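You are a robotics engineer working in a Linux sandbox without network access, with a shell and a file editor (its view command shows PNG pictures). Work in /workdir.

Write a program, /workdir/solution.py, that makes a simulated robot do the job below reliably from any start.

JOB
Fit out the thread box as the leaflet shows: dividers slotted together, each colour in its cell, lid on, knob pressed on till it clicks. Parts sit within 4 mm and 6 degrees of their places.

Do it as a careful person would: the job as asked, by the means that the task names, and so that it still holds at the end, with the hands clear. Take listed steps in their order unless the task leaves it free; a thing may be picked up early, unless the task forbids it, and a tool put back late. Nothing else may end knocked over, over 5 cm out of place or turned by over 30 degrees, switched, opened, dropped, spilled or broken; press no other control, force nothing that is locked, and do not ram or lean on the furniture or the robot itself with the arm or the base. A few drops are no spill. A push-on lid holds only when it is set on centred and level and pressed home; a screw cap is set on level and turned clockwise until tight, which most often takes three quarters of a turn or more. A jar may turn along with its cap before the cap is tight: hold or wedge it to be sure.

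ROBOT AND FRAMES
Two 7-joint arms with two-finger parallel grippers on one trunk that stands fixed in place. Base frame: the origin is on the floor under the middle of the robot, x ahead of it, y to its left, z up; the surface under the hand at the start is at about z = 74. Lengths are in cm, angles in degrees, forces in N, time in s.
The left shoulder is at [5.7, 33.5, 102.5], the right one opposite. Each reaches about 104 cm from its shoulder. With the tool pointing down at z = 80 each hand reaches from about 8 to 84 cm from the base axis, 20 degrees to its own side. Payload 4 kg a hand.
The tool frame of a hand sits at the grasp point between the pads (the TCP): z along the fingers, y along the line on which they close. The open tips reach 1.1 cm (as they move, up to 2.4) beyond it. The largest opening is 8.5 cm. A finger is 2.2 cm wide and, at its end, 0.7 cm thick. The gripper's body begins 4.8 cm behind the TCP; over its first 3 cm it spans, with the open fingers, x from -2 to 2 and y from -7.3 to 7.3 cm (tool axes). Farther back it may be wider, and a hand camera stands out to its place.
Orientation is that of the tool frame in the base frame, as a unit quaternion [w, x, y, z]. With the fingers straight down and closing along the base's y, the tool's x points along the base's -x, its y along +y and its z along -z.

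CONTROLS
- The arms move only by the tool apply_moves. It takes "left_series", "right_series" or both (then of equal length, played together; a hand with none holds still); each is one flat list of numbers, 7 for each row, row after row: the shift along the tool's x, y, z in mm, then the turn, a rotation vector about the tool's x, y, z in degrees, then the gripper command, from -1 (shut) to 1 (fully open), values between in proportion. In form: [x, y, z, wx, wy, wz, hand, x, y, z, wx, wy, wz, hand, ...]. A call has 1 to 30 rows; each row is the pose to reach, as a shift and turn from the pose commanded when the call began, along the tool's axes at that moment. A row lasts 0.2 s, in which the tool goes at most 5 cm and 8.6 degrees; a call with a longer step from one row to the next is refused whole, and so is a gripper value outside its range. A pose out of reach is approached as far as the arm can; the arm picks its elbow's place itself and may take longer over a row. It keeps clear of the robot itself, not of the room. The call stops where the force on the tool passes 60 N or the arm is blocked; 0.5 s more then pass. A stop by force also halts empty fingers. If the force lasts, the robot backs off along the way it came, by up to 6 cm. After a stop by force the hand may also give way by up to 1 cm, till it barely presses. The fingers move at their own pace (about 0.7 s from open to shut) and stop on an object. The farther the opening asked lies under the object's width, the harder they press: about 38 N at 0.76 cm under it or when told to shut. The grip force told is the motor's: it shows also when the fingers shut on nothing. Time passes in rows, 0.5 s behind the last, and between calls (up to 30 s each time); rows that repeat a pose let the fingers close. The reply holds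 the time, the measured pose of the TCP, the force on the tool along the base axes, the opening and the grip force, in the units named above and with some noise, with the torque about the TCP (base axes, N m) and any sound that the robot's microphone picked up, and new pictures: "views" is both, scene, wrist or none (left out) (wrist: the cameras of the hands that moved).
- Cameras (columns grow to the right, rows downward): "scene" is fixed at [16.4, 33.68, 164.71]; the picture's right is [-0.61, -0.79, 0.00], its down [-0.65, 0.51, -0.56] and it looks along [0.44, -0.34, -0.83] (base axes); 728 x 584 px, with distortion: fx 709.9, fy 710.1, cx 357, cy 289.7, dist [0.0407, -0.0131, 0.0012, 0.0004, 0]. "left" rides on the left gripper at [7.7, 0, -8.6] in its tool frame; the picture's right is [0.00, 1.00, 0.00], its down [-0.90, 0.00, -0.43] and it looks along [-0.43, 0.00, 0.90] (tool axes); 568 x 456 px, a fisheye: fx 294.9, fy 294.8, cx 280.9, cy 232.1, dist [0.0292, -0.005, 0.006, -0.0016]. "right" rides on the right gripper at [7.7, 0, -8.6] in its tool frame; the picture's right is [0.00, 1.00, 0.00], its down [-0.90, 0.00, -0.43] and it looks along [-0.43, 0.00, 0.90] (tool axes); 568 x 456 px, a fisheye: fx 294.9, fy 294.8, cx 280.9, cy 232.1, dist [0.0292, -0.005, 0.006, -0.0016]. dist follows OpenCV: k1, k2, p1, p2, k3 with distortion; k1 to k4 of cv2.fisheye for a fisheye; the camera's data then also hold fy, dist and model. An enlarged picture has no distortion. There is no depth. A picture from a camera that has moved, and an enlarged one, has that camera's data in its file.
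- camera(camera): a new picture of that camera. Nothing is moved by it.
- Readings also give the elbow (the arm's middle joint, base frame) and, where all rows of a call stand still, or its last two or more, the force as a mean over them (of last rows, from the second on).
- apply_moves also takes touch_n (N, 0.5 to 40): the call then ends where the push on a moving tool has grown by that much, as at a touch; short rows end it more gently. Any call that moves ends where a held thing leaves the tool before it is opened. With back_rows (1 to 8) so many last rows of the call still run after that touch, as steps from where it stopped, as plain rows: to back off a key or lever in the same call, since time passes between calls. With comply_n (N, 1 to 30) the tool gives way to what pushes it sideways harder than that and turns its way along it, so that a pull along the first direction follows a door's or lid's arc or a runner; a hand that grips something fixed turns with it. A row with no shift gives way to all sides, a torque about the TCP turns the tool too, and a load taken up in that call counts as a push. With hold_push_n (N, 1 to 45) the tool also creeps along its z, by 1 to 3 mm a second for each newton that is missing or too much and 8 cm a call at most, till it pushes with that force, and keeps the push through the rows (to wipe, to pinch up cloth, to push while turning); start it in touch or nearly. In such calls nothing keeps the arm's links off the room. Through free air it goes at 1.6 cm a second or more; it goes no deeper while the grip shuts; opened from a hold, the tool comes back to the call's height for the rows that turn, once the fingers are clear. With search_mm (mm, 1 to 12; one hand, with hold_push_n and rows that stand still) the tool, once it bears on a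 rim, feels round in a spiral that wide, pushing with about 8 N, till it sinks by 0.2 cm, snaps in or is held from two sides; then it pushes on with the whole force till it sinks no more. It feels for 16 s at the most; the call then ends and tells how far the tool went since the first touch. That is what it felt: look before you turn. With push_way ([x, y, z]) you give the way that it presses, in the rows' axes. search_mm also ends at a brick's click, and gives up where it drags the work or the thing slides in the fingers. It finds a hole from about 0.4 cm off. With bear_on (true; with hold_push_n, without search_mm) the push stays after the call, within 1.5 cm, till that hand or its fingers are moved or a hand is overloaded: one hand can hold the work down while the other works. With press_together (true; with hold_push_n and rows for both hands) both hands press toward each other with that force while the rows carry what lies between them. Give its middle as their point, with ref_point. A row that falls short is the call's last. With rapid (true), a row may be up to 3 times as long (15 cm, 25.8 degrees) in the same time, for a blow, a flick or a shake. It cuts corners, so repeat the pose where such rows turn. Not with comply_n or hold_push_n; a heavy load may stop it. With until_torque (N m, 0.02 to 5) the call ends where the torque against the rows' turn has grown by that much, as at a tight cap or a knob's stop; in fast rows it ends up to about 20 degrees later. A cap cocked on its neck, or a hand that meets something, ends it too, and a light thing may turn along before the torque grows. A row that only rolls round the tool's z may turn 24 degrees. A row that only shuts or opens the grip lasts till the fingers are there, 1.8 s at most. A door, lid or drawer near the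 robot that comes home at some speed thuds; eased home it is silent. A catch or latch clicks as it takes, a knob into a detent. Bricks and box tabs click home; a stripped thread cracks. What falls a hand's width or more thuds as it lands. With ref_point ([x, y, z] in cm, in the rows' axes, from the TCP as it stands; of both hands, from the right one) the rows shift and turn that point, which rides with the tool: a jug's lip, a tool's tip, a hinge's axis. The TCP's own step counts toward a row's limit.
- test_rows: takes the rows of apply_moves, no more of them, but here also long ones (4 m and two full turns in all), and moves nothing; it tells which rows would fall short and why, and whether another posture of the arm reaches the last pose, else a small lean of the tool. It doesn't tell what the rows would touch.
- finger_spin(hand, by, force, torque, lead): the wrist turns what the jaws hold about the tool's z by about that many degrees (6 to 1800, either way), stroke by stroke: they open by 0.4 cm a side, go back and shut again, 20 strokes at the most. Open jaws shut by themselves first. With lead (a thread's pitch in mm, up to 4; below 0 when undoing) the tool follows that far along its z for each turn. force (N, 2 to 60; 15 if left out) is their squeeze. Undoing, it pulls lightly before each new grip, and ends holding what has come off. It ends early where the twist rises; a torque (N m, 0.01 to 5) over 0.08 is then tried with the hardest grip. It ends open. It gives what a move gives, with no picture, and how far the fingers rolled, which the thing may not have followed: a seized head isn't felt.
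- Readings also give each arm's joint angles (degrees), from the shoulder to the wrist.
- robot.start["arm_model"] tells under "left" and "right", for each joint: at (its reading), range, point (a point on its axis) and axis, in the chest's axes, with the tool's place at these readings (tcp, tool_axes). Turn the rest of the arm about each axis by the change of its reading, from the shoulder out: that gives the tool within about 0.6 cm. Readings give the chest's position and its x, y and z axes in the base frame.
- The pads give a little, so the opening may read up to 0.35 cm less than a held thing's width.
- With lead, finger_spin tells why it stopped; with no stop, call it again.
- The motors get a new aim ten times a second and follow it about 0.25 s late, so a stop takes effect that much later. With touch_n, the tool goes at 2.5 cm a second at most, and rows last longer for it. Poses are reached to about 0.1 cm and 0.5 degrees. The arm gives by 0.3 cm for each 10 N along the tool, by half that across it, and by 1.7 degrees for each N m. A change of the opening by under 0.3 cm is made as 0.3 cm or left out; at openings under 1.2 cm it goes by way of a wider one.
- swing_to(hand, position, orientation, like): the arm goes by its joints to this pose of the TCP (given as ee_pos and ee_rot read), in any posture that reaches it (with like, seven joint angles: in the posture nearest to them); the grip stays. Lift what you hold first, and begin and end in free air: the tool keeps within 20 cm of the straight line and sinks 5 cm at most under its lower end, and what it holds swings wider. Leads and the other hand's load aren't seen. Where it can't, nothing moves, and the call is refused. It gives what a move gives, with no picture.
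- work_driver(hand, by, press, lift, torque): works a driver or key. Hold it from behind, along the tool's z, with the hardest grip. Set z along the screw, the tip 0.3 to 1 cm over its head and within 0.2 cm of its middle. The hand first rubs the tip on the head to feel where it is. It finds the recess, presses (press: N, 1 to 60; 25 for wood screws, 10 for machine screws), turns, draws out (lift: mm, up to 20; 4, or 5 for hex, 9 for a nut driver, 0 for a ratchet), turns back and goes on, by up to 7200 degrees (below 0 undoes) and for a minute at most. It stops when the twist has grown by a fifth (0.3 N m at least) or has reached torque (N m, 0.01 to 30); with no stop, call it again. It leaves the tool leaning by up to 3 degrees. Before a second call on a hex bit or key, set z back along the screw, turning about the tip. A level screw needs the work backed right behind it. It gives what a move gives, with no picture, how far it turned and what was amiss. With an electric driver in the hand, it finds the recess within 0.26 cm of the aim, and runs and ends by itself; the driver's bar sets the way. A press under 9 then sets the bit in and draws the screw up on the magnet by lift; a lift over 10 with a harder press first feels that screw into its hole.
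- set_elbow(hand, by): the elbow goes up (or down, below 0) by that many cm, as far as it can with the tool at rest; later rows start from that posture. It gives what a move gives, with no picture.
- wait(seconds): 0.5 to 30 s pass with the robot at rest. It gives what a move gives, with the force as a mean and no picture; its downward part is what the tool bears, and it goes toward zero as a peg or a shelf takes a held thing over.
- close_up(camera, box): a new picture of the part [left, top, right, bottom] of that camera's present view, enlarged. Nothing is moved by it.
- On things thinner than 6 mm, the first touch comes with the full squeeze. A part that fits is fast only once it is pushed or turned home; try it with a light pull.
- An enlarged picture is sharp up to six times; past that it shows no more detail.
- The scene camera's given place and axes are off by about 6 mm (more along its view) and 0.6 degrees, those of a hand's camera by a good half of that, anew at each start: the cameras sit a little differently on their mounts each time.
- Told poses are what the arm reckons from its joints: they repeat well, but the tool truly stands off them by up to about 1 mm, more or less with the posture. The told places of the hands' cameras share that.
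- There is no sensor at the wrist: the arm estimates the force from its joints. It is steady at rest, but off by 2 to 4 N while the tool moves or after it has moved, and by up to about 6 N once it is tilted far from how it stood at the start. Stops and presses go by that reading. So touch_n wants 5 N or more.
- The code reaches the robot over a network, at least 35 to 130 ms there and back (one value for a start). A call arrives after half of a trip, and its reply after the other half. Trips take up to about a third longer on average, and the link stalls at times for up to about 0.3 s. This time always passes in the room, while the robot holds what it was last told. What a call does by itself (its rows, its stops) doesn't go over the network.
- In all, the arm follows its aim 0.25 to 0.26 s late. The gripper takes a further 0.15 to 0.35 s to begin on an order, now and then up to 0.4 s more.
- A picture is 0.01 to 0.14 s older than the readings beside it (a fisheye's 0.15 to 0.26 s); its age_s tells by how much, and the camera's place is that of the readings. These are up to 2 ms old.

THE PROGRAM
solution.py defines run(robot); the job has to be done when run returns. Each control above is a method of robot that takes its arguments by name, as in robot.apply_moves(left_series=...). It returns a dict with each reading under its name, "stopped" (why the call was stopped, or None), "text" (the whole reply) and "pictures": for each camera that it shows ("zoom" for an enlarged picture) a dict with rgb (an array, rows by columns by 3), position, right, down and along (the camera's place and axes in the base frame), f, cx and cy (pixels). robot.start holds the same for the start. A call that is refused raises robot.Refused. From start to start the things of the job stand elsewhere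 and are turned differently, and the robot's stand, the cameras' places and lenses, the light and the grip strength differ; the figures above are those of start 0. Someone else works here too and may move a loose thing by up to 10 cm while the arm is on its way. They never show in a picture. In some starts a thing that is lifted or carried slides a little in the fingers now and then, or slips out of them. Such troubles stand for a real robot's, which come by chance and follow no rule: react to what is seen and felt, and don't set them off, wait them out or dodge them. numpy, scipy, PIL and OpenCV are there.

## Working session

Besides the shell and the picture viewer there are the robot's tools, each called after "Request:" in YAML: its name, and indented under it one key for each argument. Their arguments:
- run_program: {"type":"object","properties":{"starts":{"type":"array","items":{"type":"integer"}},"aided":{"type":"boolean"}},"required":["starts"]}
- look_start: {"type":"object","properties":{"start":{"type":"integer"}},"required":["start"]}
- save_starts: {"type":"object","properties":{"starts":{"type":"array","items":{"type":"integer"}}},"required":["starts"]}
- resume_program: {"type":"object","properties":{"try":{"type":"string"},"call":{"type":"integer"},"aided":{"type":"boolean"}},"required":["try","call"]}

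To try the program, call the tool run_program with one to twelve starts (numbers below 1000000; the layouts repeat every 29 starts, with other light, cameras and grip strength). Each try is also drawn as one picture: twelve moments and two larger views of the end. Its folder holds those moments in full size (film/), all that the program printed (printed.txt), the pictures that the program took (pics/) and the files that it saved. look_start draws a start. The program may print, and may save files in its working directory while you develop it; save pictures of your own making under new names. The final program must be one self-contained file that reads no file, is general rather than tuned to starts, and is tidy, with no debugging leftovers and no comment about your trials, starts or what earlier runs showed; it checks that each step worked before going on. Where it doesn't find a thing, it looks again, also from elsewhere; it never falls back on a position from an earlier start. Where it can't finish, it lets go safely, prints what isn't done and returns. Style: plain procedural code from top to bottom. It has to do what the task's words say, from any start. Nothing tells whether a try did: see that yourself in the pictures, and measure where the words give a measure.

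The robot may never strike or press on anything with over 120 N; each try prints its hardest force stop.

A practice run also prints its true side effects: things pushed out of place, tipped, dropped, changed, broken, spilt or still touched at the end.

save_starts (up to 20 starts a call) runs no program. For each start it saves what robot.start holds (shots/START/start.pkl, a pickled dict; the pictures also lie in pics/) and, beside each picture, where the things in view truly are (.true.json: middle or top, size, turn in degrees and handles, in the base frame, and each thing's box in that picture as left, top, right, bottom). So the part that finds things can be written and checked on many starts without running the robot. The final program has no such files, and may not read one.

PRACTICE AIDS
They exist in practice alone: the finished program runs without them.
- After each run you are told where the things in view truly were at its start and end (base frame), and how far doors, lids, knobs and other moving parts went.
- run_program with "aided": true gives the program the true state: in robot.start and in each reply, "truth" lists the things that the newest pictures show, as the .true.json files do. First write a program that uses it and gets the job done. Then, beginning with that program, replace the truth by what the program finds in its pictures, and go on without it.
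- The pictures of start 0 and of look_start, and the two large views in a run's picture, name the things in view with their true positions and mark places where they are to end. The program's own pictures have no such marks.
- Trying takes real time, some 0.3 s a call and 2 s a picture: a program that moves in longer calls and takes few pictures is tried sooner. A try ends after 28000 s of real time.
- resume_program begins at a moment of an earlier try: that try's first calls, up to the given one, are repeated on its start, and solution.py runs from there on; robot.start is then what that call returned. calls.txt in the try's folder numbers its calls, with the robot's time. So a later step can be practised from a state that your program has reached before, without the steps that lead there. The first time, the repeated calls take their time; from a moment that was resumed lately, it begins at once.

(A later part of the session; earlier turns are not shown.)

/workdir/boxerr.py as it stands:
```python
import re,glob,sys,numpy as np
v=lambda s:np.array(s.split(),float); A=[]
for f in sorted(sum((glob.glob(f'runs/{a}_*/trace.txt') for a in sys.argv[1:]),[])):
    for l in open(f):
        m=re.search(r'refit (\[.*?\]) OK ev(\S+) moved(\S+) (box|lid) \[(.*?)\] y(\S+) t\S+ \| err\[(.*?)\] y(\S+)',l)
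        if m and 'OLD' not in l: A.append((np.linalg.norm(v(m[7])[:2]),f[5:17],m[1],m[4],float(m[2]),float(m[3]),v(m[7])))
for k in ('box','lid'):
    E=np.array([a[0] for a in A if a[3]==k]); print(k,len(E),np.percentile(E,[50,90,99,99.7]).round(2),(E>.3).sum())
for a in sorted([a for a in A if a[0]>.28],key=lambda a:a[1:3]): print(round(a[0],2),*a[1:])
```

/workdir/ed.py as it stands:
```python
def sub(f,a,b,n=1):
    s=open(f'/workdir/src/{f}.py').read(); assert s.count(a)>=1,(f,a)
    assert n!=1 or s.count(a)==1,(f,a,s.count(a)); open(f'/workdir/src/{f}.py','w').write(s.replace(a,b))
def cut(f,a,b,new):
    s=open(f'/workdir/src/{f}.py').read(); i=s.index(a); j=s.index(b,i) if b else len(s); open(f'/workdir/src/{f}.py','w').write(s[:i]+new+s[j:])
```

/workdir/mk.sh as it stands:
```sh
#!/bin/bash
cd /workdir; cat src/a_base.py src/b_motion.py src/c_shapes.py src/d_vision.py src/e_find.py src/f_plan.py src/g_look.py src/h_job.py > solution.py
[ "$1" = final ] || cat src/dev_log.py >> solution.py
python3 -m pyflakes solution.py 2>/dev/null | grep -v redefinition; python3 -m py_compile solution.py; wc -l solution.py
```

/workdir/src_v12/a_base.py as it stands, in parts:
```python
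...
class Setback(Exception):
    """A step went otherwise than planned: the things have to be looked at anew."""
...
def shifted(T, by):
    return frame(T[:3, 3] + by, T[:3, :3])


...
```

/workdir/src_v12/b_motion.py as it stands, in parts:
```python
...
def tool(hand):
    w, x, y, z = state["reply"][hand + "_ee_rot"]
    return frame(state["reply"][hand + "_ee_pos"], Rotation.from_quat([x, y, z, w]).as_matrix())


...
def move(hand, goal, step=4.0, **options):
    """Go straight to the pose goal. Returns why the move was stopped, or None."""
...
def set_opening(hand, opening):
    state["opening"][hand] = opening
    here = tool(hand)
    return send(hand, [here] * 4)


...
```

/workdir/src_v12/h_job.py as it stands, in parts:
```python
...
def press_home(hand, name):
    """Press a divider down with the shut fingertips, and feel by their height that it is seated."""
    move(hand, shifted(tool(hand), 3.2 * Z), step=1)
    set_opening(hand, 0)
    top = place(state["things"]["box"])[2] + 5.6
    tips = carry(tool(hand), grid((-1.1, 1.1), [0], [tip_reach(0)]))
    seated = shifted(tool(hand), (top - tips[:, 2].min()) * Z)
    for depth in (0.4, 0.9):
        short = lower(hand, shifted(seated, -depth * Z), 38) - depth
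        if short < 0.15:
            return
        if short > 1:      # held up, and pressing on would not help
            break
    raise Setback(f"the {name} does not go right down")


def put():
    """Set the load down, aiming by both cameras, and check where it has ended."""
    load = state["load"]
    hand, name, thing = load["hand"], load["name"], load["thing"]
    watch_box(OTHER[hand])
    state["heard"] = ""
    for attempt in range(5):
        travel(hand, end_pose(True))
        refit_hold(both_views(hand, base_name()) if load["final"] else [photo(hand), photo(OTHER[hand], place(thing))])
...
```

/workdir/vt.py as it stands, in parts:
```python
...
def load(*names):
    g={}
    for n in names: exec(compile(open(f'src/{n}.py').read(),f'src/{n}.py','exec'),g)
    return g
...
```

Request:
run_program:
  starts: [579]
  aided: true

```text
start 579: the program ran to its end; ended at 305 s after 136 calls; force stops 0; side effects: none; picture: runs/051_start579/film.png
truly, at the start (base frame, cm): thread box middle [70.0, -5.7, 76.8], turned -89.0 degrees; slotted divider middle [69.9, 28.2, 76.4], turned -90.0 degrees; slotted divider middle [73.7, 28.2, 76.4], turned -90.0 degrees; slotted divider middle [77.5, 28.2, 76.4], turned -90.0 degrees; slotted divider middle [81.3, 28.2, 76.4], turned -90.0 degrees; red reel middle [56.5, 17.7, 77.5], turned 162.0 degrees; orange reel middle [63.3, 38.2, 77.5], turned -90.0 degrees; yellow reel middle [55.8, 38.2, 77.5], turned -90.0 degrees; green reel middle [55.6, -28.3, 77.5], turned -91.0 degrees; blue reel middle [62.5, 19.3, 77.5], turned -132.0 degrees; purple reel middle [60.2, -20.2, 77.5], turned -136.0 degrees; pink reel middle [58.1, 8.5, 76.9], turned -26.0 degrees; white reel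 middle [64.9, 27.3, 77.5], turned 144.0 degrees; black reel middle [58.7, 32.6, 77.5], turned 50.0 degrees; window lid middle [74.2, -40.9, 78.2], turned -146.0 degrees; lid knob middle [58.7, -39.5, 75.7], turned 124.0 degrees
truly, at the end (base frame, cm): thread box middle [69.5, -5.0, 76.8], turned -89.0 degrees; slotted divider middle [72.2, -5.0, 77.8], turned -89.0 degrees; slotted divider middle [66.8, -5.0, 77.8], turned -89.0 degrees; slotted divider middle [69.6, -7.7, 77.8], turned 1.0 degrees; slotted divider middle [69.5, -2.3, 77.8], turned 0.0 degrees; red reel middle [56.6, 17.7, 77.5], turned 162.0 degrees; orange reel middle [63.4, 38.2, 77.5], turned -90.0 degrees; yellow reel middle [55.9, 38.2, 77.5], turned -90.0 degrees; green reel middle [55.6, -28.3, 77.5], turned -91.0 degrees; blue reel middle [62.6, 19.3, 77.5], turned -132.0 degrees; purple reel middle [60.2, -20.2, 77.5], turned -136.0 degrees; pink reel middle [58.1, 8.5, 76.9], turned -26.0 degrees; white reel middle [65.0, 27.3, 77.5], turned 144.0 degrees; black reel middle [58.8, 32.6, 77.5], turned 50.0 degrees; window lid middle [74.2, -40.9, 78.2], turned -146.0 degrees; lid knob middle [58.7, -39.5, 75.7], turned 124.0 degrees
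The thread box is fitted out.
```

```bash
cd /workdir && cp final_v3.py solution.py; awk '/^#11[0-9] /{f=1} f{print}' runs/051_start579/trace.txt | cut -c1-250 | sed 's/ q\[[^]]*\]//'; diff <(head -136 runs/050_start579/calls.txt) runs/051_start579/calls.txt | head -20
```

```text
#110 t252 rise<take l n1  p[69.45, -7.64, 85.2] y2p15r-0 F[-1.0, -0.8, -1.0] g0.0/24 e12 d[-0.4  0.4 -0.1][-0.  0.  0.]  
#111 t254 set_opening<take l n4  p[69.45, -7.64, 85.21] y2p15r-0 F[-0.9, -0.8, -0.9] g2.6/0 e12 d[0.  0.  0.1][0. 0. 0.]  
#112 t258 travel<close_in l n19  p[71.93, 28.46, 85.5] y-90p10r-8 F[1.3, 1.1, -0.6] g2.6/0 e44 d[1.2 0.4 1.2][ 0.3  0.3 -0.3]  
   refit [113] OK ev0.36 moved0.04 second upper divider [81.44 28.24 76.4 ] y-90.1 t180.0 | err[ 0.04  0.04 -0.  ] y-90.0 t180
#114 t260 travel<close_in l n3  p[76.33, 28.34, 85.38] y-90p10r-8 F[-0.9, -0.1, 0.2] g2.6/0 e42 d[ 0.  -0.5 -0. ][-0.3 -0.1 -0.1]  
   refit [115] OK ev0.33 moved0.02 second upper divider [81.45 28.23 76.4 ] y-90.1 t180.0 | err[ 0.05  0.03 -0.  ] y-90.0 t180
#116 t261 travel<close_in l n3  p[80.8, 28.32, 85.43] y-90p10r-8 F[1.7, 0.2, 1.1] g2.6/0 e39 d[-0.4 -0.5  0.5][0.2 0.  0.4]  
#117 t264 lower<take l n12 {'touch_n': 8} p[80.9, 28.42, 81.13] y-90p10r-8 F[1.7, 1.3, -0.1] g2.6/0 e39 d[ 0.6  0.5 -0.4][ 0.3  0.  -0. ]  
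#118 t266 lower<take l n7 {'touch_n': 8} p[80.82, 28.38, 79.01] y-90p10r-8 F[0.6, -0.6, 0.1] g2.6/0 e40 d[-0.2  0.1  0.4][-0.3 -0.2 -0.1]  
#119 t268 set_opening<take l n4  p[80.82, 28.37, 79.02] y-90p10r-8 F[0.3, -0.8, 0.2] g0.4/25 e40 d[ 0.  -0.1  0.1][0. 0. 0.]  
#120 t270 rise<take l n7  p[80.88, 28.36, 87.04] y-90p10r-8 F[1.6, 1.4, -1.0] g0.4/25 e38 d[ 0.6 -0.1  0.1][0. 0. 0.]  
STEP at 120
#121 t274 travel<put l n18  p[69.67, -2.33, 86.89] y0p10r-0 F[-0.5, 1.6, -0.1] g0.4/25 e16 d[ 0.2 -0.4 -1.2][ 0.2  0.2 -0.1]  
   refit [122, 123] OK ev0.41 moved0.07 box [69.79 -5.05 76.8 ] y-89.7 t0.0 | err[-0.01 -0.05  0.  ] y-90.0 t0
   hold [122, 123] ev0.35>0.41 d[-0.02 -0.01  0.05][ 0.31 -0.52 -0.35] before  err[ 0.   -0.02 -0.02] y0.0 t179 after second upper divider [69.79 -2.31 84.23] y0.6 t179.1 | err[-0.01 -0.01 -0.07] y0.0 t179
#124 t277 lower<thread_in l n5 {'touch_n': 8} p[69.24, -2.29, 85.41] y-0p17r0 F[0.7, -0.4, -0.7] g0.4/25 e17 d[-0.2  0.6  0.8][ 0.1 -0.2 -0.1]  
#125 t282 thread_in<set_down l n24 {'touch_n': 14} p[69.27, -2.38, 82.91] y0p10r0 F[0.1, 0.7, -0.9] g0.4/25 e17 d[ 0.  -0.3 -0.5][-0.2  0.1  0.3]  
#126 t284 lower<thread_in l n8 {'touch_n': 14} p[69.34, -2.31, 80.44] y-0p11r0 F[0.1, 0.3, 1.3] g0.4/25 e17 d[0.7 0.4 0.8][-0.1 -0.  -0.2]  
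#127 t286 set_opening<put l n4  p[69.29, -2.33, 80.35] y-0p11r0 F[0.7, 1.0, -1.4] g1.48/0 e17 d[-0.5 -0.2 -0.9][0. 0. 0.]  
#128 t288 press_home<put l n5  p[69.31, -2.38, 83.64] y-0p11r0 F[0.5, 2.2, -1.1] g1.48/0 e17 d[ 0.2 -0.5  0.9][0. 0. 0.]  
#129 t290 set_opening<press_home l n4  p[69.31, -2.36, 83.63] y-0p11r0 F[0.5, 2.2, -1.0] g0.0/24 e17 d[ 0.   0.2 -0.1][0. 0. 0.]  
#130 t292 lower<press_home l n6 {'touch_n': 38} p[69.35, -2.39, 82.1] y-0p11r0 F[-3.3, 1.1, 3.9] g0.0/19 e17 d[ 0.4 -0.3  3.3][0. 0. 0.]  
#131 t293 rise<put l n3  p[69.31, -2.39, 84.79] y-0p11r0 F[1.8, 1.0, -0.6] g0.0/23 e17 d[-0.4  0.  -3.8][0. 0. 0.]  
   refit [132, 133] OK ev0.42 moved0.22 box [69.58 -4.97 76.8 ] y-89.2 t0.0 | err[0.08 0.03 0.  ] y-89.0 t0
   refit [132, 133] OK ev0.26 moved0.21 second upper divider [69.46 -2.31 77.8 ] y-0.2 t180.0 | err[-0.04 -0.01  0.  ] y0.0 t180
   confirm True True ev0.26 second upper divider [69.54 -2.25 77.8 ] y0.1 t180.0 | err[0.04 0.05 0.  ] y0.0 t180
STEP at 133
#134 t295 rise<travel l n1  p[69.27, -2.34, 85.18] y-0p11r0 F[1.0, 2.1, -2.0] g0.0/24 e17 d[-0.4  0.5  0.1][ 0.  0. -0.]  
#135 t298 travel<park l n16  p[43.9, 30.88, 101.97] y0p0r-0 F[0.3, -0.9, 0.2] g0.0/24 e36 d[-1.  -1.2 -0.3][ 0.1 -0.2  0.1]  
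#136 t304 travel<park r n27  p[43.99, -31.08, 101.99] y0p-0r0 F[2.0, 1.5, -0.2] g8.53/0 e-34 d[-0.1 -0.8 -0.1][-0.1  0.2  0.5]  
END 317 s 42 cpu
5,6c5,6
< 5 23.7 s apply_moves
< 6 23.8 s camera
---
> 5 23.6 s apply_moves
> 6 23.7 s camera
11c11
< 11 31.1 s apply_moves
---
> 11 31.0 s apply_moves
13,136c13,136
< 13 35.4 s apply_moves
< 14 35.5 s camera
< 15 39.3 s apply_moves
< 16 42.9 s apply_moves
< 17 43.0 s camera
< 18 47.5 s apply_moves
< 19 47.6 s camera
< 20 50.0 s apply_moves
< 21 50.1 s camera
```

```bash
cd /workdir && python3 - <<'EOF'
import cv2,glob,numpy as np
F=sorted(glob.glob('runs/050_start579/pics/*.png'))
S=[f for f in F if 160<int(f.split('/')[-1].split('_')[0])][:9]; print(S)
ims=[cv2.resize(cv2.imread(f),(568,456)) for f in S]
cv2.imwrite('view/a.png',np.vstack([np.hstack(ims[i:i+3]) for i in (0,3,6)]))
im=cv2.imread('runs/050_start579/pics/160_zoom.png'); h,w=im.shape[:2]; c=im[int(.4*h):int(.8*h),int(.3*w):int(.85*w)]
a=cv2.imread('runs/050_start579/pics/159_left.png')[100:440,200:360]; b=cv2.imread('runs/050_start579/pics/131_left.png')[100:440,200:360]
G=lambda x:(255*(x/255)**.55).astype(np.uint8)
cv2.imwrite('view/b.png',np.hstack([cv2.resize(G(x),(int(x.shape[1]*700/x.shape[0]),700),interpolation=cv2.INTER_CUBIC) for x in (c,a,b)]))
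EOF
cat runs/050_start579/pics/159_left.json | head -50 | tr -d '\n ' ; echo; cat runs/050_start579/pics/131_left.json | tr -d '\n '
```

```text
['runs/050_start579/pics/167_left.png', 'runs/050_start579/pics/170_left.png', 'runs/050_start579/pics/172_left.png', 'runs/050_start579/pics/174_left.png', 'runs/050_start579/pics/176_left.png', 'runs/050_start579/pics/178_left.png', 'runs/050_start579/pics/182_right.png', 'runs/050_start579/pics/184_right.png', 'runs/050_start579/pics/186_right.png']
{"position":[75.4,-2.35,94.75],"right":[-0.0064,-0.9999,0.0102],"down":[-0.9649,0.0088,0.2623],"along":[-0.2624,-0.0082,-0.9649],"f":294.9,"cx":280.9,"cy":232.1,"fy":294.8,"dist":[0.0292,-0.005,0.006,-0.0016],"model":"fisheye","age_s":0.225}
{"position":[74.72,-7.59,95.3],"right":[0.0255,-0.9997,-0.0016],"down":[-0.9835,-0.0255,0.1796],"along":[-0.1795,-0.003,-0.9838],"f":294.9,"cx":280.9,"cy":232.1,"fy":294.8,"dist":[0.0292,-0.005,0.006,-0.0016],"model":"fisheye","age_s":0.238}
```

View /workdir/view/a.png

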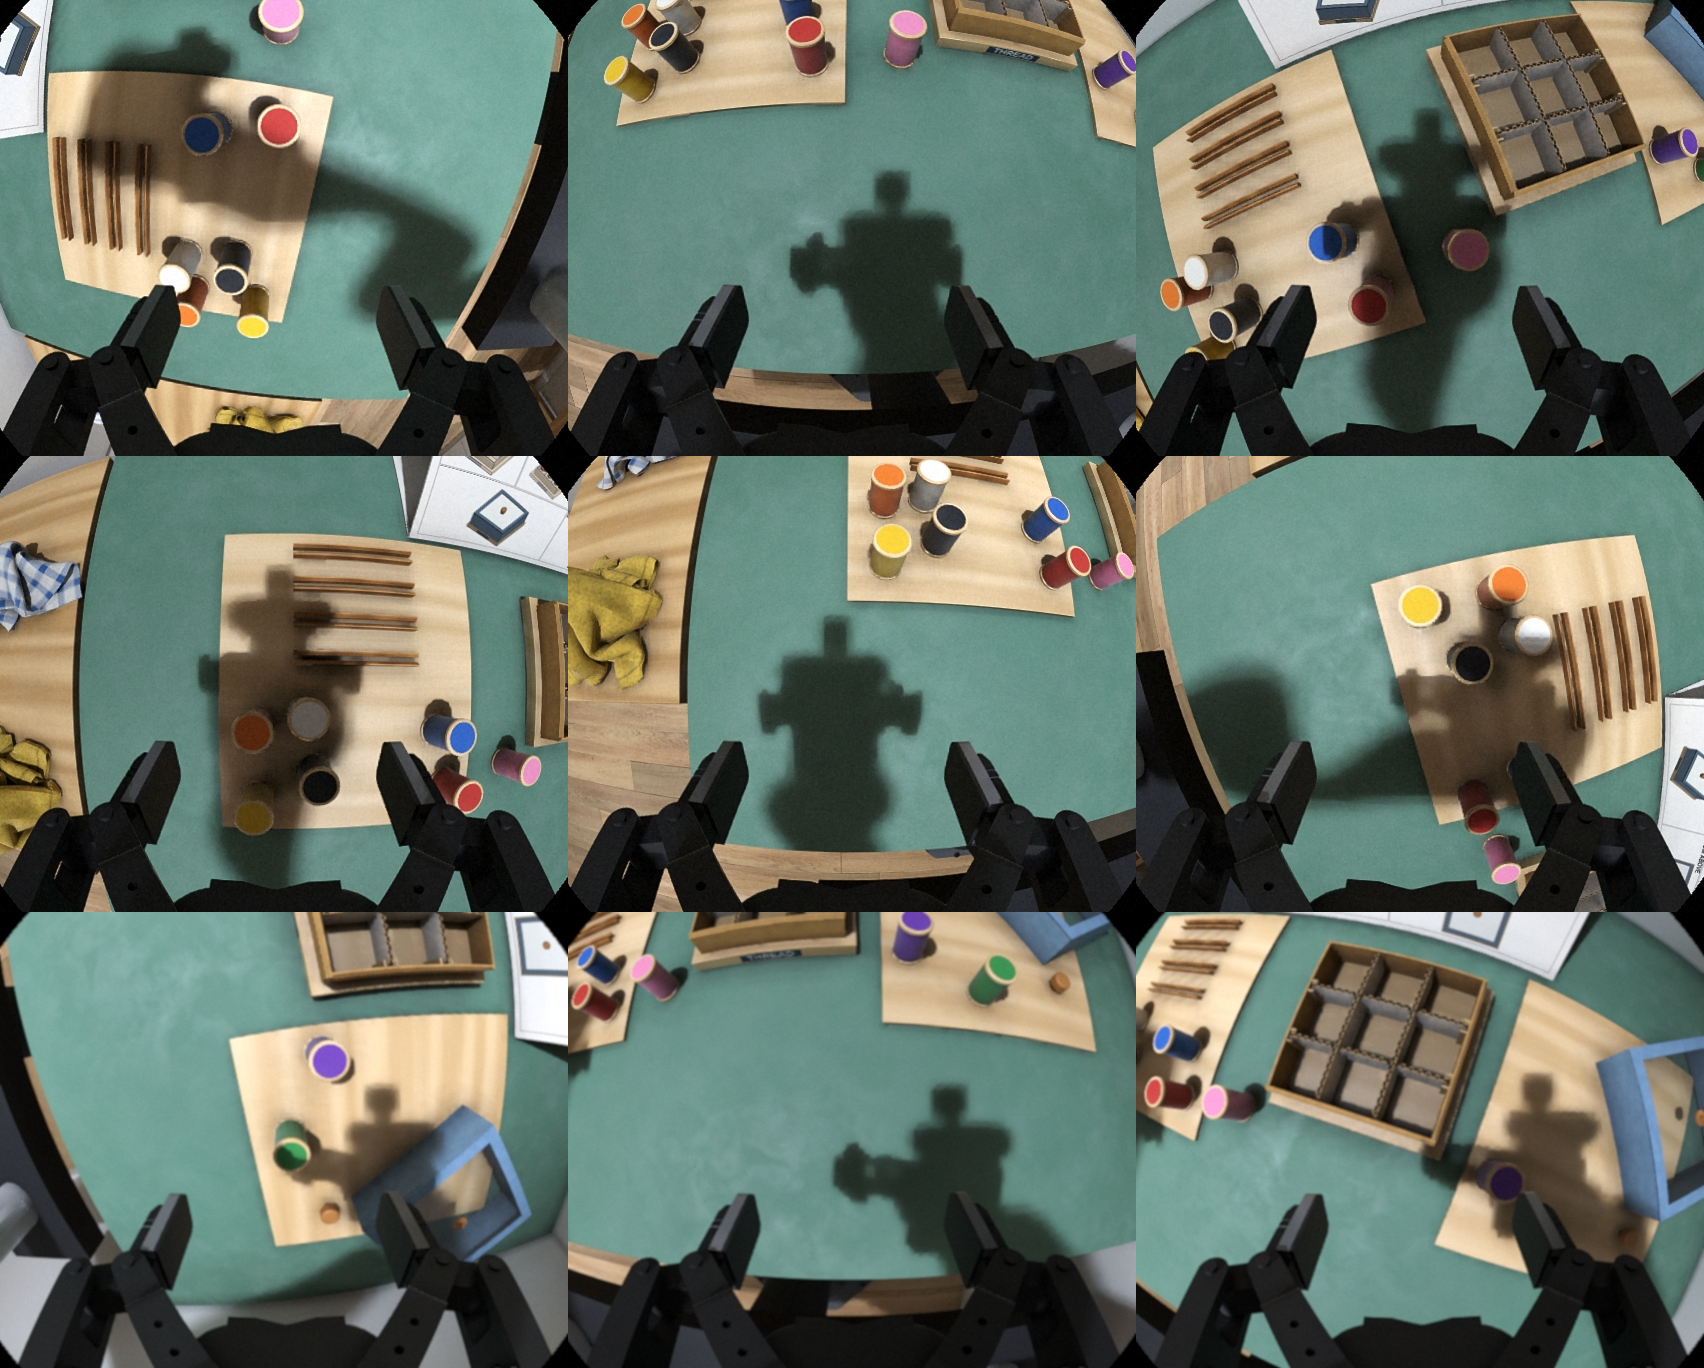

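View /workdir/view/b.png

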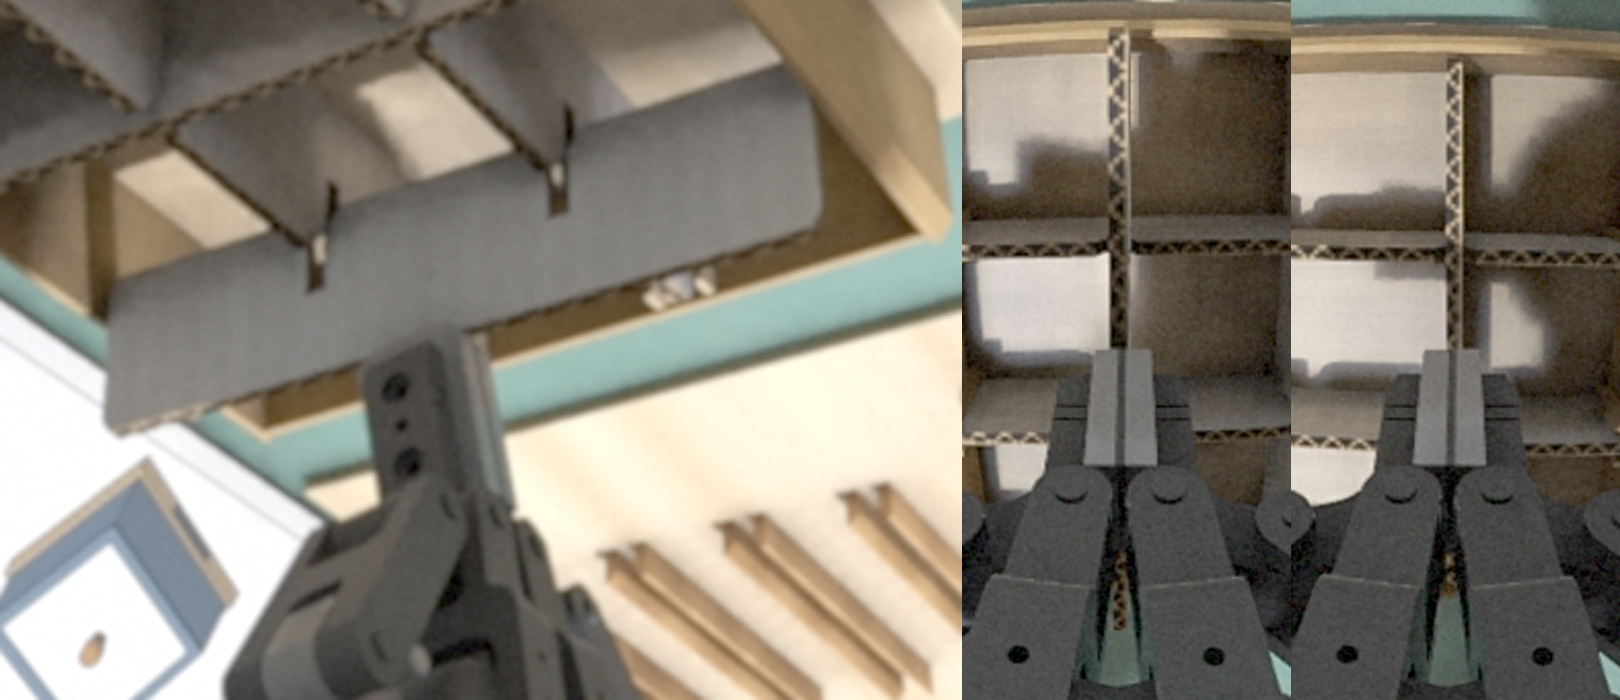

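```bash
cd /workdir && python3 - <<'EOF'
from ed import *
cut('h_job','''        if short < 0.15:
''','def put():','''        if not 0.15 < short < 1:      # seated, or held up where pressing on would not help
            break
    set_opening(hand, 1.5)      # the shut tips may have nipped the card's edge
    if short > 0.15:
        raise Setback(f"the {name} does not go right down")


''')
EOF
grep -n "def press_home" -A18 src/h_job.py; grep -n "def set_opening" -A12 src/b_motion.py; ./mk.sh
```

```text
207:def press_home(hand, name):
208-    """Press a divider down with the shut fingertips, and feel by their height that it is seated."""
209-    move(hand, shifted(tool(hand), 3.2 * Z), step=1)
210-    set_opening(hand, 0)
211-    top = place(state["things"]["box"])[2] + 5.6
212-    tips = carry(tool(hand), grid((-1.1, 1.1), [0], [tip_reach(0)]))
213-    seated = shifted(tool(hand), (top - tips[:, 2].min()) * Z)
214-    for depth in (0.4, 0.9):
215-        short = lower(hand, shifted(seated, -depth * Z), 38) - depth
216-        if not 0.15 < short < 1:      # seated, or held up where pressing on would not help
217-            break
218-    set_opening(hand, 1.5)      # the shut tips may have nipped the card's edge
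219-    if short > 0.15:
220-        raise Setback(f"the {name} does not go right down")
221-
222-
223-def put():
224-    """Set the load down, aiming by both cameras, and check where it has ended."""
225-    load = state["load"]
158:def set_opening(hand, opening):
159-    state["opening"][hand] = opening
160-    here = tool(hand)
161-    return send(hand, [here] * 4)
162-
163-
164-def start_state(robot):
165-    model = robot.start["arm_model"]
166-    chest = np.array(robot.start["chest position"])
167-    state.clear()
168-    state.update(robot=robot, reply=robot.start, things={}, done=[], load=None, heard="",
169-                 wall=NEAREST_WALL, rails=[], shunned=[], first_seen={}, last_seen={}, front_known=False, contents_checked=False,
170-                 opening={hand: 8.5 for hand in SIDE}, mount={hand: np.eye(4) for hand in SIDE},
1968 solution.py
```

Request:
run_program:
  starts: [513,579,553,416,432,351]
  aided: true

```text
start 513: the program ran to its end; ended at 301 s after 137 calls; force stops 0; side effects: none; picture: runs/052_start513/film.png
truly, at the start (base frame, cm): thread box middle [68.8, 5.2, 76.8], turned -90.0 degrees; slotted divider middle [69.9, 33.2, 76.4], turned -90.0 degrees; slotted divider middle [73.7, 33.2, 76.4], turned -90.0 degrees; slotted divider middle [77.5, 33.2, 76.4], turned -90.0 degrees; slotted divider middle [81.3, 33.2, 76.4], turned -90.0 degrees; red reel middle [55.8, 36.5, 77.5], turned -90.0 degrees; orange reel middle [58.5, 43.5, 77.5], turned -54.0 degrees; yellow reel middle [62.5, 26.4, 77.5], turned 116.0 degrees; green reel middle [55.2, -33.2, 77.5], turned -84.0 degrees; blue reel middle [61.0, 16.7, 77.2], turned -76.0 degrees; purple reel middle [54.4, -16.5, 77.5], turned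 119.0 degrees; pink reel middle [52.7, 16.2, 76.9], turned 43.0 degrees; white reel middle [55.8, 26.3, 77.5], turned -2.0 degrees; black reel middle [65.2, 39.0, 77.5], turned 99.0 degrees; window lid middle [69.9, -21.1, 78.2], turned -87.0 degrees; lid knob middle [55.1, -24.6, 75.7], turned -57.0 degrees
truly, at the end (base frame, cm): 
The thread box is fitted out.

start 579: the program ran to its end; ended at 325 s after 140 calls; force stops 0; side effects: none; picture: runs/052_start579/film.png
truly, at the start (base frame, cm): thread box middle [70.0, -5.7, 76.8], turned -89.0 degrees; slotted divider middle [69.9, 28.2, 76.4], turned -90.0 degrees; slotted divider middle [73.7, 28.2, 76.4], turned -90.0 degrees; slotted divider middle [77.5, 28.2, 76.4], turned -90.0 degrees; slotted divider middle [81.3, 28.2, 76.4], turned -90.0 degrees; red reel middle [56.5, 17.7, 77.5], turned 162.0 degrees; orange reel middle [63.3, 38.2, 77.5], turned -90.0 degrees; yellow reel middle [55.8, 38.2, 77.5], turned -90.0 degrees; green reel middle [55.6, -28.3, 77.5], turned -91.0 degrees; blue reel middle [62.5, 19.3, 77.5], turned -132.0 degrees; purple reel middle [60.2, -20.2, 77.5], turned -136.0 degrees; pink reel middle [58.1, 8.5, 76.9], turned -26.0 degrees; white reel middle [64.9, 27.3, 77.5], turned 144.0 degrees; black reel middle [58.7, 32.6, 77.5], turned 50.0 degrees; window lid middle [74.2, -40.9, 78.2], turned -146.0 degrees; lid knob middle [58.7, -39.5, 75.7], turned 124.0 degrees
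truly, at the end (base frame, cm): thread box middle [69.6, -5.0, 76.8], turned -89.0 degrees; slotted divider middle [72.3, -5.1, 77.8], turned -89.0 degrees; slotted divider middle [66.9, -5.0, 77.8], turned -89.0 degrees; slotted divider middle [69.7, -7.7, 77.8], turned 0.0 degrees; slotted divider middle [69.6, -2.3, 77.8], turned 0.0 degrees; red reel middle [56.5, 17.7, 77.5], turned 162.0 degrees; orange reel middle [63.4, 38.2, 77.5], turned -90.0 degrees; yellow reel middle [55.9, 38.2, 77.5], turned -90.0 degrees; green reel middle [55.6, -28.3, 77.5], turned -91.0 degrees; blue reel middle [62.5, 19.3, 77.5], turned -132.0 degrees; purple reel middle [60.2, -20.2, 77.5], turned -136.0 degrees; pink reel middle [58.1, 8.5, 76.9], turned -26.0 degrees; white reel middle [64.9, 27.3, 77.5], turned 144.0 degrees; black reel middle [58.8, 32.6, 77.5], turned 50.0 degrees; window lid middle [74.2, -40.9, 78.2], turned -146.0 degrees; lid knob middle [58.7, -39.5, 75.7], turned 124.0 degrees
The thread box is fitted out.

start 553: the program ran to its end; ended at 443 s after 193 calls; force stops 0; side effects: none; picture: runs/052_start553/film.png
truly, at the start (base frame, cm): thread box middle [72.1, 5.7, 76.8], turned -94.0 degrees; slotted divider middle [74.9, 33.2, 76.4], turned -90.0 degrees; slotted divider middle [78.7, 33.2, 76.4], turned -90.0 degrees; slotted divider middle [82.5, 33.2, 76.4], turned -90.0 degrees; slotted divider middle [86.3, 33.2, 76.4], turned -90.0 degrees; red reel middle [60.7, 34.4, 77.5], turned -134.0 degrees; orange reel middle [68.3, 43.2, 77.5], turned -90.0 degrees; yellow reel middle [58.8, 41.9, 77.5], turned -155.0 degrees; green reel middle [64.5, -14.3, 77.5], turned -114.0 degrees; blue reel middle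 [63.5, 22.9, 77.5], turned 135.0 degrees; purple reel middle [59.0, -42.2, 75.7], turned 175.0 degrees; pink reel middle [68.3, 29.9, 77.5], turned -90.0 degrees; white reel middle [52.3, 26.6, 75.7], turned 96.0 degrees; black reel middle [68.3, 36.6, 77.5], turned -90.0 degrees; window lid middle [75.0, -32.5, 78.2], turned 81.0 degrees; lid knob middle [59.3, -13.7, 75.7], turned -27.0 degrees
truly, at the end (base frame, cm): 
Setback: the second lower divider slipped out of the fingers.
The thread box is fitted out.

start 416: the program ran to its end; ended at 294 s after 134 calls; force stops 0; side effects: none; picture: runs/052_start416/film.png
truly, at the start (base frame, cm): thread box middle [66.2, 3.7, 76.8], turned -169.0 degrees; slotted divider middle [64.9, 33.2, 76.4], turned -90.0 degrees; slotted divider middle [68.7, 33.2, 76.4], turned -90.0 degrees; slotted divider middle [72.5, 33.2, 76.4], turned -90.0 degrees; slotted divider middle [76.3, 33.2, 76.4], turned -90.0 degrees; red reel middle [50.8, 42.4, 77.5], turned 0.0 degrees; orange reel middle [48.3, 22.0, 77.5], turned -77.0 degrees; yellow reel middle [59.1, 45.0, 77.5], turned -170.0 degrees; green reel middle [56.2, -16.3, 77.5], turned -139.0 degrees; blue reel middle [55.6, 19.9, 77.5], turned -162.0 degrees; purple reel middle [41.2, -34.9, 76.9], turned 157.0 degrees; pink reel middle [59.3, 27.3, 77.5], turned 148.0 degrees; white reel middle [51.9, 33.9, 77.5], turned -22.0 degrees; black reel middle [58.3, 36.5, 77.5], turned -90.0 degrees; window lid middle [72.8, -28.3, 78.2], turned -178.0 degrees; lid knob middle [50.2, -24.0, 75.7], turned 151.0 degrees
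truly, at the end (base frame, cm): thread box middle [65.5, 4.2, 76.8], turned -169.0 degrees; slotted divider middle [66.1, 1.6, 77.8], turned -169.0 degrees; slotted divider middle [65.1, 6.9, 77.8], turned -169.0 degrees; slotted divider middle [62.9, 3.7, 77.8], turned -79.0 degrees; slotted divider middle [68.2, 4.7, 77.8], turned -80.0 degrees; red reel middle [50.9, 42.4, 77.5], turned -1.0 degrees; orange reel middle [48.4, 22.0, 77.5], turned -77.0 degrees; yellow reel middle [59.3, 45.0, 77.5], turned -170.0 degrees; green reel middle [56.2, -16.3, 77.5], turned -139.0 degrees; blue reel middle [55.7, 19.9, 77.5], turned -162.0 degrees; purple reel middle [41.2, -34.9, 76.9], turned 157.0 degrees; pink reel middle [59.4, 27.3, 77.5], turned 148.0 degrees; white reel middle [52.1, 33.9, 77.5], turned -22.0 degrees; black reel middle [58.4, 36.5, 77.5], turned -90.0 degrees; window lid middle [72.8, -28.3, 78.2], turned -178.0 degrees; lid knob middle [50.2, -24.0, 75.7], turned 151.0 degrees
The thread box is fitted out.

start 432: the program ran to its end; ended at 431 s after 192 calls; force stops 0; side effects: none; picture: runs/052_start432/film.png
truly, at the start (base frame, cm): thread box middle [63.7, 4.9, 76.8], turned -1.0 degrees; slotted divider middle [64.9, 33.2, 76.4], turned -90.0 degrees; slotted divider middle [68.7, 33.2, 76.4], turned -90.0 degrees; slotted divider middle [72.5, 33.2, 76.4], turned -90.0 degrees; slotted divider middle [76.3, 33.2, 76.4], turned -90.0 degrees; red reel middle [43.3, 32.7, 75.7], turned 89.0 degrees; orange reel middle [58.3, 43.2, 77.5], turned -90.0 degrees; yellow reel middle [49.6, 38.7, 77.5], turned -6.0 degrees; green reel middle [49.8, -15.3, 77.5], turned 165.0 degrees; blue reel middle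 [58.3, 23.2, 77.5], turned -90.0 degrees; purple reel middle [50.8, -35.0, 77.5], turned 16.0 degrees; pink reel middle [56.4, 30.3, 77.5], turned -23.0 degrees; white reel middle [48.0, 25.8, 77.5], turned 89.0 degrees; black reel middle [58.3, 36.5, 77.5], turned -90.0 degrees; window lid middle [71.6, -30.5, 78.2], turned 102.0 degrees; lid knob middle [55.4, -26.0, 75.7], turned -133.0 degrees
truly, at the end (base frame, cm): thread box middle [63.0, 4.7, 76.8], turned 0.0 degrees; slotted divider middle [63.1, 7.3, 77.8], turned 0.0 degrees; slotted divider middle [63.0, 1.9, 77.8], turned 0.0 degrees; slotted divider middle [65.7, 4.7, 77.8], turned -91.0 degrees; slotted divider middle [60.3, 4.6, 77.8], turned -91.0 degrees; red reel middle [43.3, 32.7, 75.7], turned 89.0 degrees; orange reel middle [58.3, 43.2, 77.5], turned -90.0 degrees; yellow reel middle [49.6, 38.7, 77.5], turned -6.0 degrees; green reel middle [49.8, -15.3, 77.5], turned 165.0 degrees; blue reel middle [58.4, 23.2, 77.5], turned -90.0 degrees; purple reel middle [50.8, -35.0, 77.5], turned 16.0 degrees; pink reel middle [56.5, 30.3, 77.5], turned -23.0 degrees; white reel middle [48.1, 25.8, 77.5], turned 89.0 degrees; black reel middle [58.3, 36.5, 77.5], turned -90.0 degrees; window lid middle [71.6, -30.5, 78.2], turned 102.0 degrees; lid knob middle [55.4, -26.0, 75.7], turned -133.0 degrees
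Setback: the second upper divider slipped out of the fingers.
The thread box is fitted out.

start 351: the program ran to its end; ended at 316 s after 144 calls; force stops 0; side effects: none; picture: runs/052_start351/film.png
truly, at the start (base frame, cm): thread box middle [70.9, 9.5, 76.8], turned 169.0 degrees; slotted divider middle [74.9, 38.2, 76.4], turned -90.0 degrees; slotted divider middle [78.7, 38.2, 76.4], turned -90.0 degrees; slotted divider middle [82.5, 38.2, 76.4], turned -90.0 degrees; slotted divider middle [86.3, 38.2, 76.4], turned -90.0 degrees; red reel middle [60.8, 41.5, 77.5], turned -90.0 degrees; orange reel middle [66.5, 49.0, 77.5], turned 35.0 degrees; yellow reel middle [59.2, 50.1, 77.5], turned -117.0 degrees; green reel middle [59.5, -34.1, 76.9], turned -112.0 degrees; blue reel middle [68.2, 26.0, 77.5], turned -52.0 degrees; purple reel middle [48.8, -30.1, 75.7], turned -88.0 degrees; pink reel middle [69.9, 38.5, 77.5], turned 171.0 degrees; white reel middle [62.1, 34.5, 77.5], turned -74.0 degrees; black reel middle [61.9, 25.9, 77.5], turned 84.0 degrees; window lid middle [74.5, -27.0, 78.2], turned -96.0 degrees; lid knob middle [60.5, -23.8, 75.7], turned 26.0 degrees
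truly, at the end (base frame, cm): thread box middle [70.3, 9.5, 76.8], turned 170.0 degrees; slotted divider middle [69.7, 6.8, 77.8], turned -10.0 degrees; slotted divider middle [70.7, 12.1, 77.8], turned -10.0 degrees; slotted divider middle [67.6, 9.9, 77.8], turned -100.0 degrees; slotted divider middle [72.9, 9.0, 77.8], turned 80.0 degrees; red reel middle [60.9, 41.5, 77.5], turned -90.0 degrees; orange reel middle [66.6, 49.0, 77.5], turned 35.0 degrees; yellow reel middle [59.3, 50.1, 77.5], turned -117.0 degrees; green reel middle [59.5, -34.1, 76.9], turned -112.0 degrees; blue reel middle [68.3, 26.0, 77.5], turned -52.0 degrees; purple reel middle [48.8, -30.1, 75.7], turned -88.0 degrees; pink reel middle [70.0, 38.5, 77.5], turned 171.0 degrees; white reel middle [62.2, 34.5, 77.5], turned -74.0 degrees; black reel middle [62.0, 25.9, 77.5], turned 84.0 degrees; window lid middle [74.5, -27.0, 78.2], turned -96.0 degrees; lid knob middle [60.5, -23.8, 75.7], turned 26.0 degrees
The thread box is fitted out.
```

```bash
cd /workdir && cp final_v3.py solution.py; python3 boxerr.py 052 2>&1 | head -3; grep -h -A2 "lower<press_home" runs/052_*/trace.txt | grep -v "^--" | sed 's/ q\[[^]]*\]//' | cut -c1-150 | head -30; grep -h "confirm" runs/052_*/trace.txt | cut -c1-140; grep -h SETBACK runs/052_*/trace.txt
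```

```text
box 46 [0.06 0.14 0.19 0.21] 0
Traceback (most recent call last):
  File "/workdir/boxerr.py", line 8, in <module>
#59 t165 lower<press_home l n6 {'touch_n': 38} p[70.02, 6.72, 81.95] y-11p0r0 F[-0.6, -0.4, 6.7] g0.0/18 e18 d[-0.3 -0.6  3.4][ 0. -0.  0.]  
#60 t167 set_opening<press_home l n4  p[70.01, 6.72, 81.97] y-11p0r0 F[0.3, -1.0, 2.5] g1.48/0 e18 d[-0.1  0.   0.2][0. 0. 0.]  
#61 t168 rise<put l n3  p[70.06, 6.83, 84.7] y-11p0r0 F[-0.3, 1.0, 1.2] g1.48/0 e18 d[ 0.5  1.1 -3.3][ 0. -0. -0.]  
#85 t209 lower<press_home l n5 {'touch_n': 38} p[70.87, 12.04, 81.95] y-11p0r0 F[-2.3, 0.6, 5.9] g0.0/18 e21 d[0.4 0.  3.4][-0.  -0.1  0. ]  
#86 t211 set_opening<press_home l n4  p[70.86, 12.05, 81.97] y-11p-0r0 F[-0.9, -0.1, 1.6] g1.48/0 e21 d[-0.1  0.1  0.2][ 0.   0.1 -0. ]  
#87 t212 rise<put l n3  p[70.84, 12.04, 84.67] y-11p0r0 F[-1.3, 0.9, 0.9] g1.48/0 e21 d[-0.2 -0.1 -3.6][-0.  -0.1  0. ]  
#110 t252 lower<press_home l n6 {'touch_n': 38} p[67.7, 9.6, 81.96] y79p-0r0 F[-0.1, 2.3, 7.8] g0.0/18 e16 d[ 0.3 -0.4  3.5][-0.1 -0.1 -0. ]  
#111 t254 set_opening<press_home l n4  p[67.7, 9.59, 81.98] y79p0r0 F[0.8, 1.5, 1.4] g1.48/0 e16 d[ 0.  -0.1  0.2][0.1 0.1 0. ]  
#112 t255 rise<put l n3  p[67.65, 9.68, 84.69] y79p0r0 F[-2.2, 0.8, 1.0] g1.48/0 e16 d[-0.5  0.9 -3.4][0. 0. 0.]  
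#137 t300 lower<press_home l n5 {'touch_n': 38} p[73.06, 9.16, 82.11] y-100p10r-0 F[-0.3, 2.3, 5.7] g0.0/18 e24 d[ 1.2 -0.5  3.4][-0.  -0.3  0. ]  
#138 t303 set_opening<press_home l n4  p[73.06, 9.16, 82.13] y-100p10r-0 F[0.3, 2.2, 1.0] g1.48/0 e24 d[0.  0.  0.2][0. 0. 0.]  
#139 t304 rise<put l n3  p[72.97, 9.17, 84.72] y-100p10r0 F[0.2, 2.1, -0.1] g1.48/0 e24 d[-0.9  0.1 -4.7][0.2 0.6 0. ]  
#54 t149 lower<press_home l n5 {'touch_n': 38} p[66.35, 0.92, 81.97] y11p5r0 F[-0.6, 0.2, 5.7] g0.0/31 e20 d[ 0.4 -0.5  2.8][-0.1  0.1 -0. ]  
#55 t152 set_opening<press_home l n4  p[66.35, 0.92, 82.0] y11p5r0 F[1.3, -0.2, 1.3] g1.48/0 e21 d[0.  0.  0.3][ 0.1 -0.1  0.1]  
#56 t153 rise<put l n3  p[66.31, 0.93, 84.87] y11p5r0 F[0.7, -1.0, 0.1] g1.48/0 e20 d[-0.4  0.1 -2.5][ 0.   0.  -0.1]  
#78 t194 lower<press_home l n6 {'touch_n': 38} p[64.98, 6.17, 81.91] y10p0r0 F[-0.7, 0.1, 4.6] g0.0/30 e24 d[ 0.  -0.4  3. ][ 0.  0. -0.]  
#79 t196 set_opening<press_home l n4  p[64.98, 6.17, 81.93] y10p0r0 F[0.6, 0.0, 0.3] g1.48/0 e24 d[0.  0.  0.2][0. 0. 0.]  
#80 t197 rise<put l n3  p[64.98, 6.19, 84.71] y10p0r0 F[-0.5, 0.6, 0.6] g1.48/0 e24 d[ 0.   0.2 -3.2][ 0.  0. -0.]  
#104 t238 lower<press_home l n5 {'touch_n': 38} p[62.86, 3.43, 81.91] y-79p0r-0 F[0.1, -0.2, 2.4] g0.0/31 e26 d[ 0.1 -0.1  3. ][ 0.  -0.2  0. ]  
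#105 t240 set_opening<press_home l n4  p[62.85, 3.43, 81.93] y-79p0r0 F[0.2, -0.5, 0.8] g1.48/0 e26 d[-0.1  0.   0.2][-0.   0.2 -0. ]  
#106 t242 rise<put l n3  p[62.8, 3.43, 84.8] y-79p0r0 F[0.6, -0.2, -0.1] g1.48/0 e26 d[-0.5  0.  -2.3][ 0.  -0.  -0.1]  
#128 t280 lower<press_home l n5 {'touch_n': 38} p[68.08, 4.8, 82.0] y-80p5r-1 F[-0.4, -0.1, 3.9] g0.0/31 e28 d[0.3 0.3 3. ][ 0.  -0.2  0. ]  
#129 t282 set_opening<press_home l n4  p[68.08, 4.79, 81.71] y-80p5r-0 F[1.9, -1.3, 0.2] g1.48/0 e28 d[ 0.  -0.1 -2.9][0.4 0.3 0.1]  
#130 t283 rise<put l n3  p[68.06, 4.69, 85.13] y-80p5r-0 F[0.9, 0.5, -0.8] g1.48/0 e28 d[-0.2 -1.   0.2][ 0.1 -0.1  0. ]  
#55 t154 lower<press_home l n6 {'touch_n': 38} p[63.55, 7.38, 81.98] y-2p0r-0 F[-3.2, 2.3, 5.5] g0.0/24 e27 d[ 0.2 -0.7  3.6][-0.1  0.  -0. ]  
#56 t157 set_opening<press_home l n4  p[63.55, 7.38, 82.0] y-2p0r-0 F[-2.0, 0.6, -0.9] g1.47/0 e27 d[0.  0.  0.2][ 0.1 -0.   0. ]  
#57 t158 rise<put l n3  p[63.5, 7.41, 85.1] y-2p0r-0 F[-0.4, 1.9, -1.2] g1.47/0 e27 d[-0.5  0.3 -3.8][-0.1  0.  -0. ]  
#81 t200 lower<press_home l n6 {'touch_n': 38} p[62.97, 2.0, 81.97] y-1p0r0 F[-2.4, 2.4, 4.3] g0.0/24 e23 d[ 0.1 -1.   3.5][-0.1  0.  -0.1]  
#82 t202 set_opening<press_home l n4  p[62.97, 2.0, 82.0] y-1p0r-0 F[-1.3, 1.6, -0.6] g1.47/0 e23 d[0.  0.  0.3][ 0.1 -0.   0.1]  
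#83 t203 rise<put l n3  p[62.93, 2.09, 85.09] y-1p0r-0 F[-1.6, 0.5, 0.8] g1.47/0 e24 d[-0.4  0.9 -3.8][ 0.   0.  -0.1]  
   confirm True True ev0.35 first lower divider [70.01  6.84 77.8 ] y169.0 t0.0 | err[ 0.01  0.04 -0.  ] y-11.0 t0
   confirm True True ev0.29 second lower divider [70.9  12.06 77.8 ] y169.4 t0.0 | err[0.1  0.06 0.  ] y-11.0 t0
   confirm True True ev0.21 first upper divider [67.51  9.5  77.8 ] y-100.9 t180.0 | err[ 0.01 -0.1  -0.  ] y-101.0 t176
   confirm True True ev0.41 second upper divider [73.02  9.   77.8 ] y80.2 t180.0 | err[ 0.12 -0.   -0.  ] y80.0 t179
   confirm True True ev0.38 first lower divider [66.41  0.98 77.8 ] y10.6 t0.0 | err[ 0.01 -0.02  0.  ] y-169.0 t0
   confirm True True ev0.38 second lower divider [65.06  6.23 77.8 ] y10.2 t0.0 | err[-0.04  0.03 -0.  ] y-170.0 t0
   confirm True True ev0.28 first upper divider [62.98  3.43 77.8 ] y-79.4 t180.0 | err[0.08 0.03 0.  ] y-79.0 t180
   confirm True True ev0.32 second upper divider [68.32  4.68 77.8 ] y-79.4 t180.0 | err[ 0.12 -0.02  0.  ] y-80.0 t180
   confirm True True ev0.34 first lower divider [63.46  7.59 77.8 ] y179.1 t0.0 | err[0.06 0.09 0.  ] y-1.0 t0
   confirm True True ev0.35 second lower divider [63.09  2.04 77.8 ] y178.9 t0.0 | err[ 0.09 -0.06  0.  ] y-1.0 t0
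   confirm True True ev0.31 first upper divider [65.82  4.89 77.8 ] y-91.0 t180.0 | err[ 0.22 -0.11 -0.  ] y-91.0 t179
   confirm True True ev0.35 second upper divider [60.44  4.68 77.8 ] y-90.8 t180.0 | err[0.14 0.08 0.  ] y-91.0 t180
   confirm True True ev0.36 first lower divider [71.63  5.65 77.8 ] y90.6 t0.0 | err[0.03 0.15 0.  ] y-90.0 t0
   confirm True True ev0.30 second lower divider [66.15  5.92 77.8 ] y90.2 t0.0 | err[-0.05  0.12  0.  ] y-90.0 t0
   confirm True True ev0.27 first upper divider [68.43  3.15 77.8 ] y179.8 t180.0 | err[-0.07  0.05  0.  ] y180.0 t180
   confirm True True ev0.28 second upper divider [68.16  8.47 77.8 ] y-0.4 t180.0
   confirm True True ev0.33 first lower divider [74.7   5.65 77.8 ] y86.2 t0.0 | err[-0.1   0.05  0.  ] y-94.0 t0
   confirm True True ev0.34 second lower divider [69.42  6.38 77.8 ] y85.4 t0.0 | err[ 0.02 -0.02  0.  ] y-95.0 t0
   confirm True True ev0.32 first upper divider [71.52  3.36 77.8 ] y-4.4 t180.0 | err[ 0.12 -0.04  0.  ] y-4.0 t179
   confirm True True ev0.22 second upper divider [71.59  8.65 77.8 ] y-5.3 t180.0
   confirm True True ev0.36 first lower divider [72.91 -5.12 77.8 ] y91.2 t0.0 | err[0.11 0.18 0.  ] y-89.0 t0
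   confirm True True ev0.31 second lower divider [67.52 -4.97 77.8 ] y90.8 t0.0 | err[0.02 0.13 0.  ] y-89.0 t0
   confirm True True ev0.29 first upper divider [69.86 -7.77 77.8 ] y0.5 t180.0 | err[-0.04 -0.07 -0.  ] y0.0 t178
   confirm True True ev0.25 second upper divider [69.65 -2.21 77.8 ] y-0.4 t180.0 | err[0.05 0.09 0.  ] y0.0 t180
SETBACK the second upper divider slipped out of the fingers
SETBACK the second lower divider slipped out of the fingers
```

```bash
cd /workdir && for r in '03[6-9]' '04?' 052; do echo "$r: $(grep -h "confirm True True.*divider.*err" runs/${r}_*/trace.txt | grep -v OLD | sed 's/.* t//' | awk '{t=$1>90?180-$1:$1; c[t]++} END{for(k=0;k<30;k++) if(c[k]) printf "%d°:%d ",k,c[k]}')"; done
cat > w38.py <<'EOF'
import glob,pickle,numpy as np,collections
C=collections.Counter(); big=[]
for f in sorted(glob.glob('runs/04[0-8]_*/rec.pkl')+glob.glob('runs/03[6-9]_*/rec.pkl')):
    R=pickle.load(open(f,'rb'))['rec']
    for r in R[::-1]:
        T=[t for t in r['reply'].get('truth') or [] if 'divider' in t['name'] and abs(t['centre'][2]-77.8)<.15]
        reels=[t for t in r['reply'].get('truth') or [] if 'reel' in t['name'] and abs(t['centre'][2]-78.9)<.15]
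        if len(T)>=3 and len(reels)>=7:
            tl=[min(t['tilt'],180-t['tilt']) for t in T]; C.update(tl)
            if max(tl)>=4: big.append((f[5:17],tl))
            break
print(sorted(C.items()),big)
EOF
python3 w38.py
```

```text
03[6-9]: 0°:62 
04?: 0°:89 
052: 0°:17 1°:3 2°:1 4°:1 
[(0, 106), (1, 1), (2, 1)] []
```

```bash
cd /workdir && python3 - <<'EOF'
from ed import *
sub('h_job','''    set_opening(hand, 1.5)      # the shut tips may have nipped the card's edge
''','''    move(hand, shifted(tool(hand), 1.4 * Z), step=1)
    set_opening(hand, 1.5)      # once they are off the card, as the shut tips may have nipped its edge
''')
EOF
./mk.sh
```

```text
1969 solution.py
```

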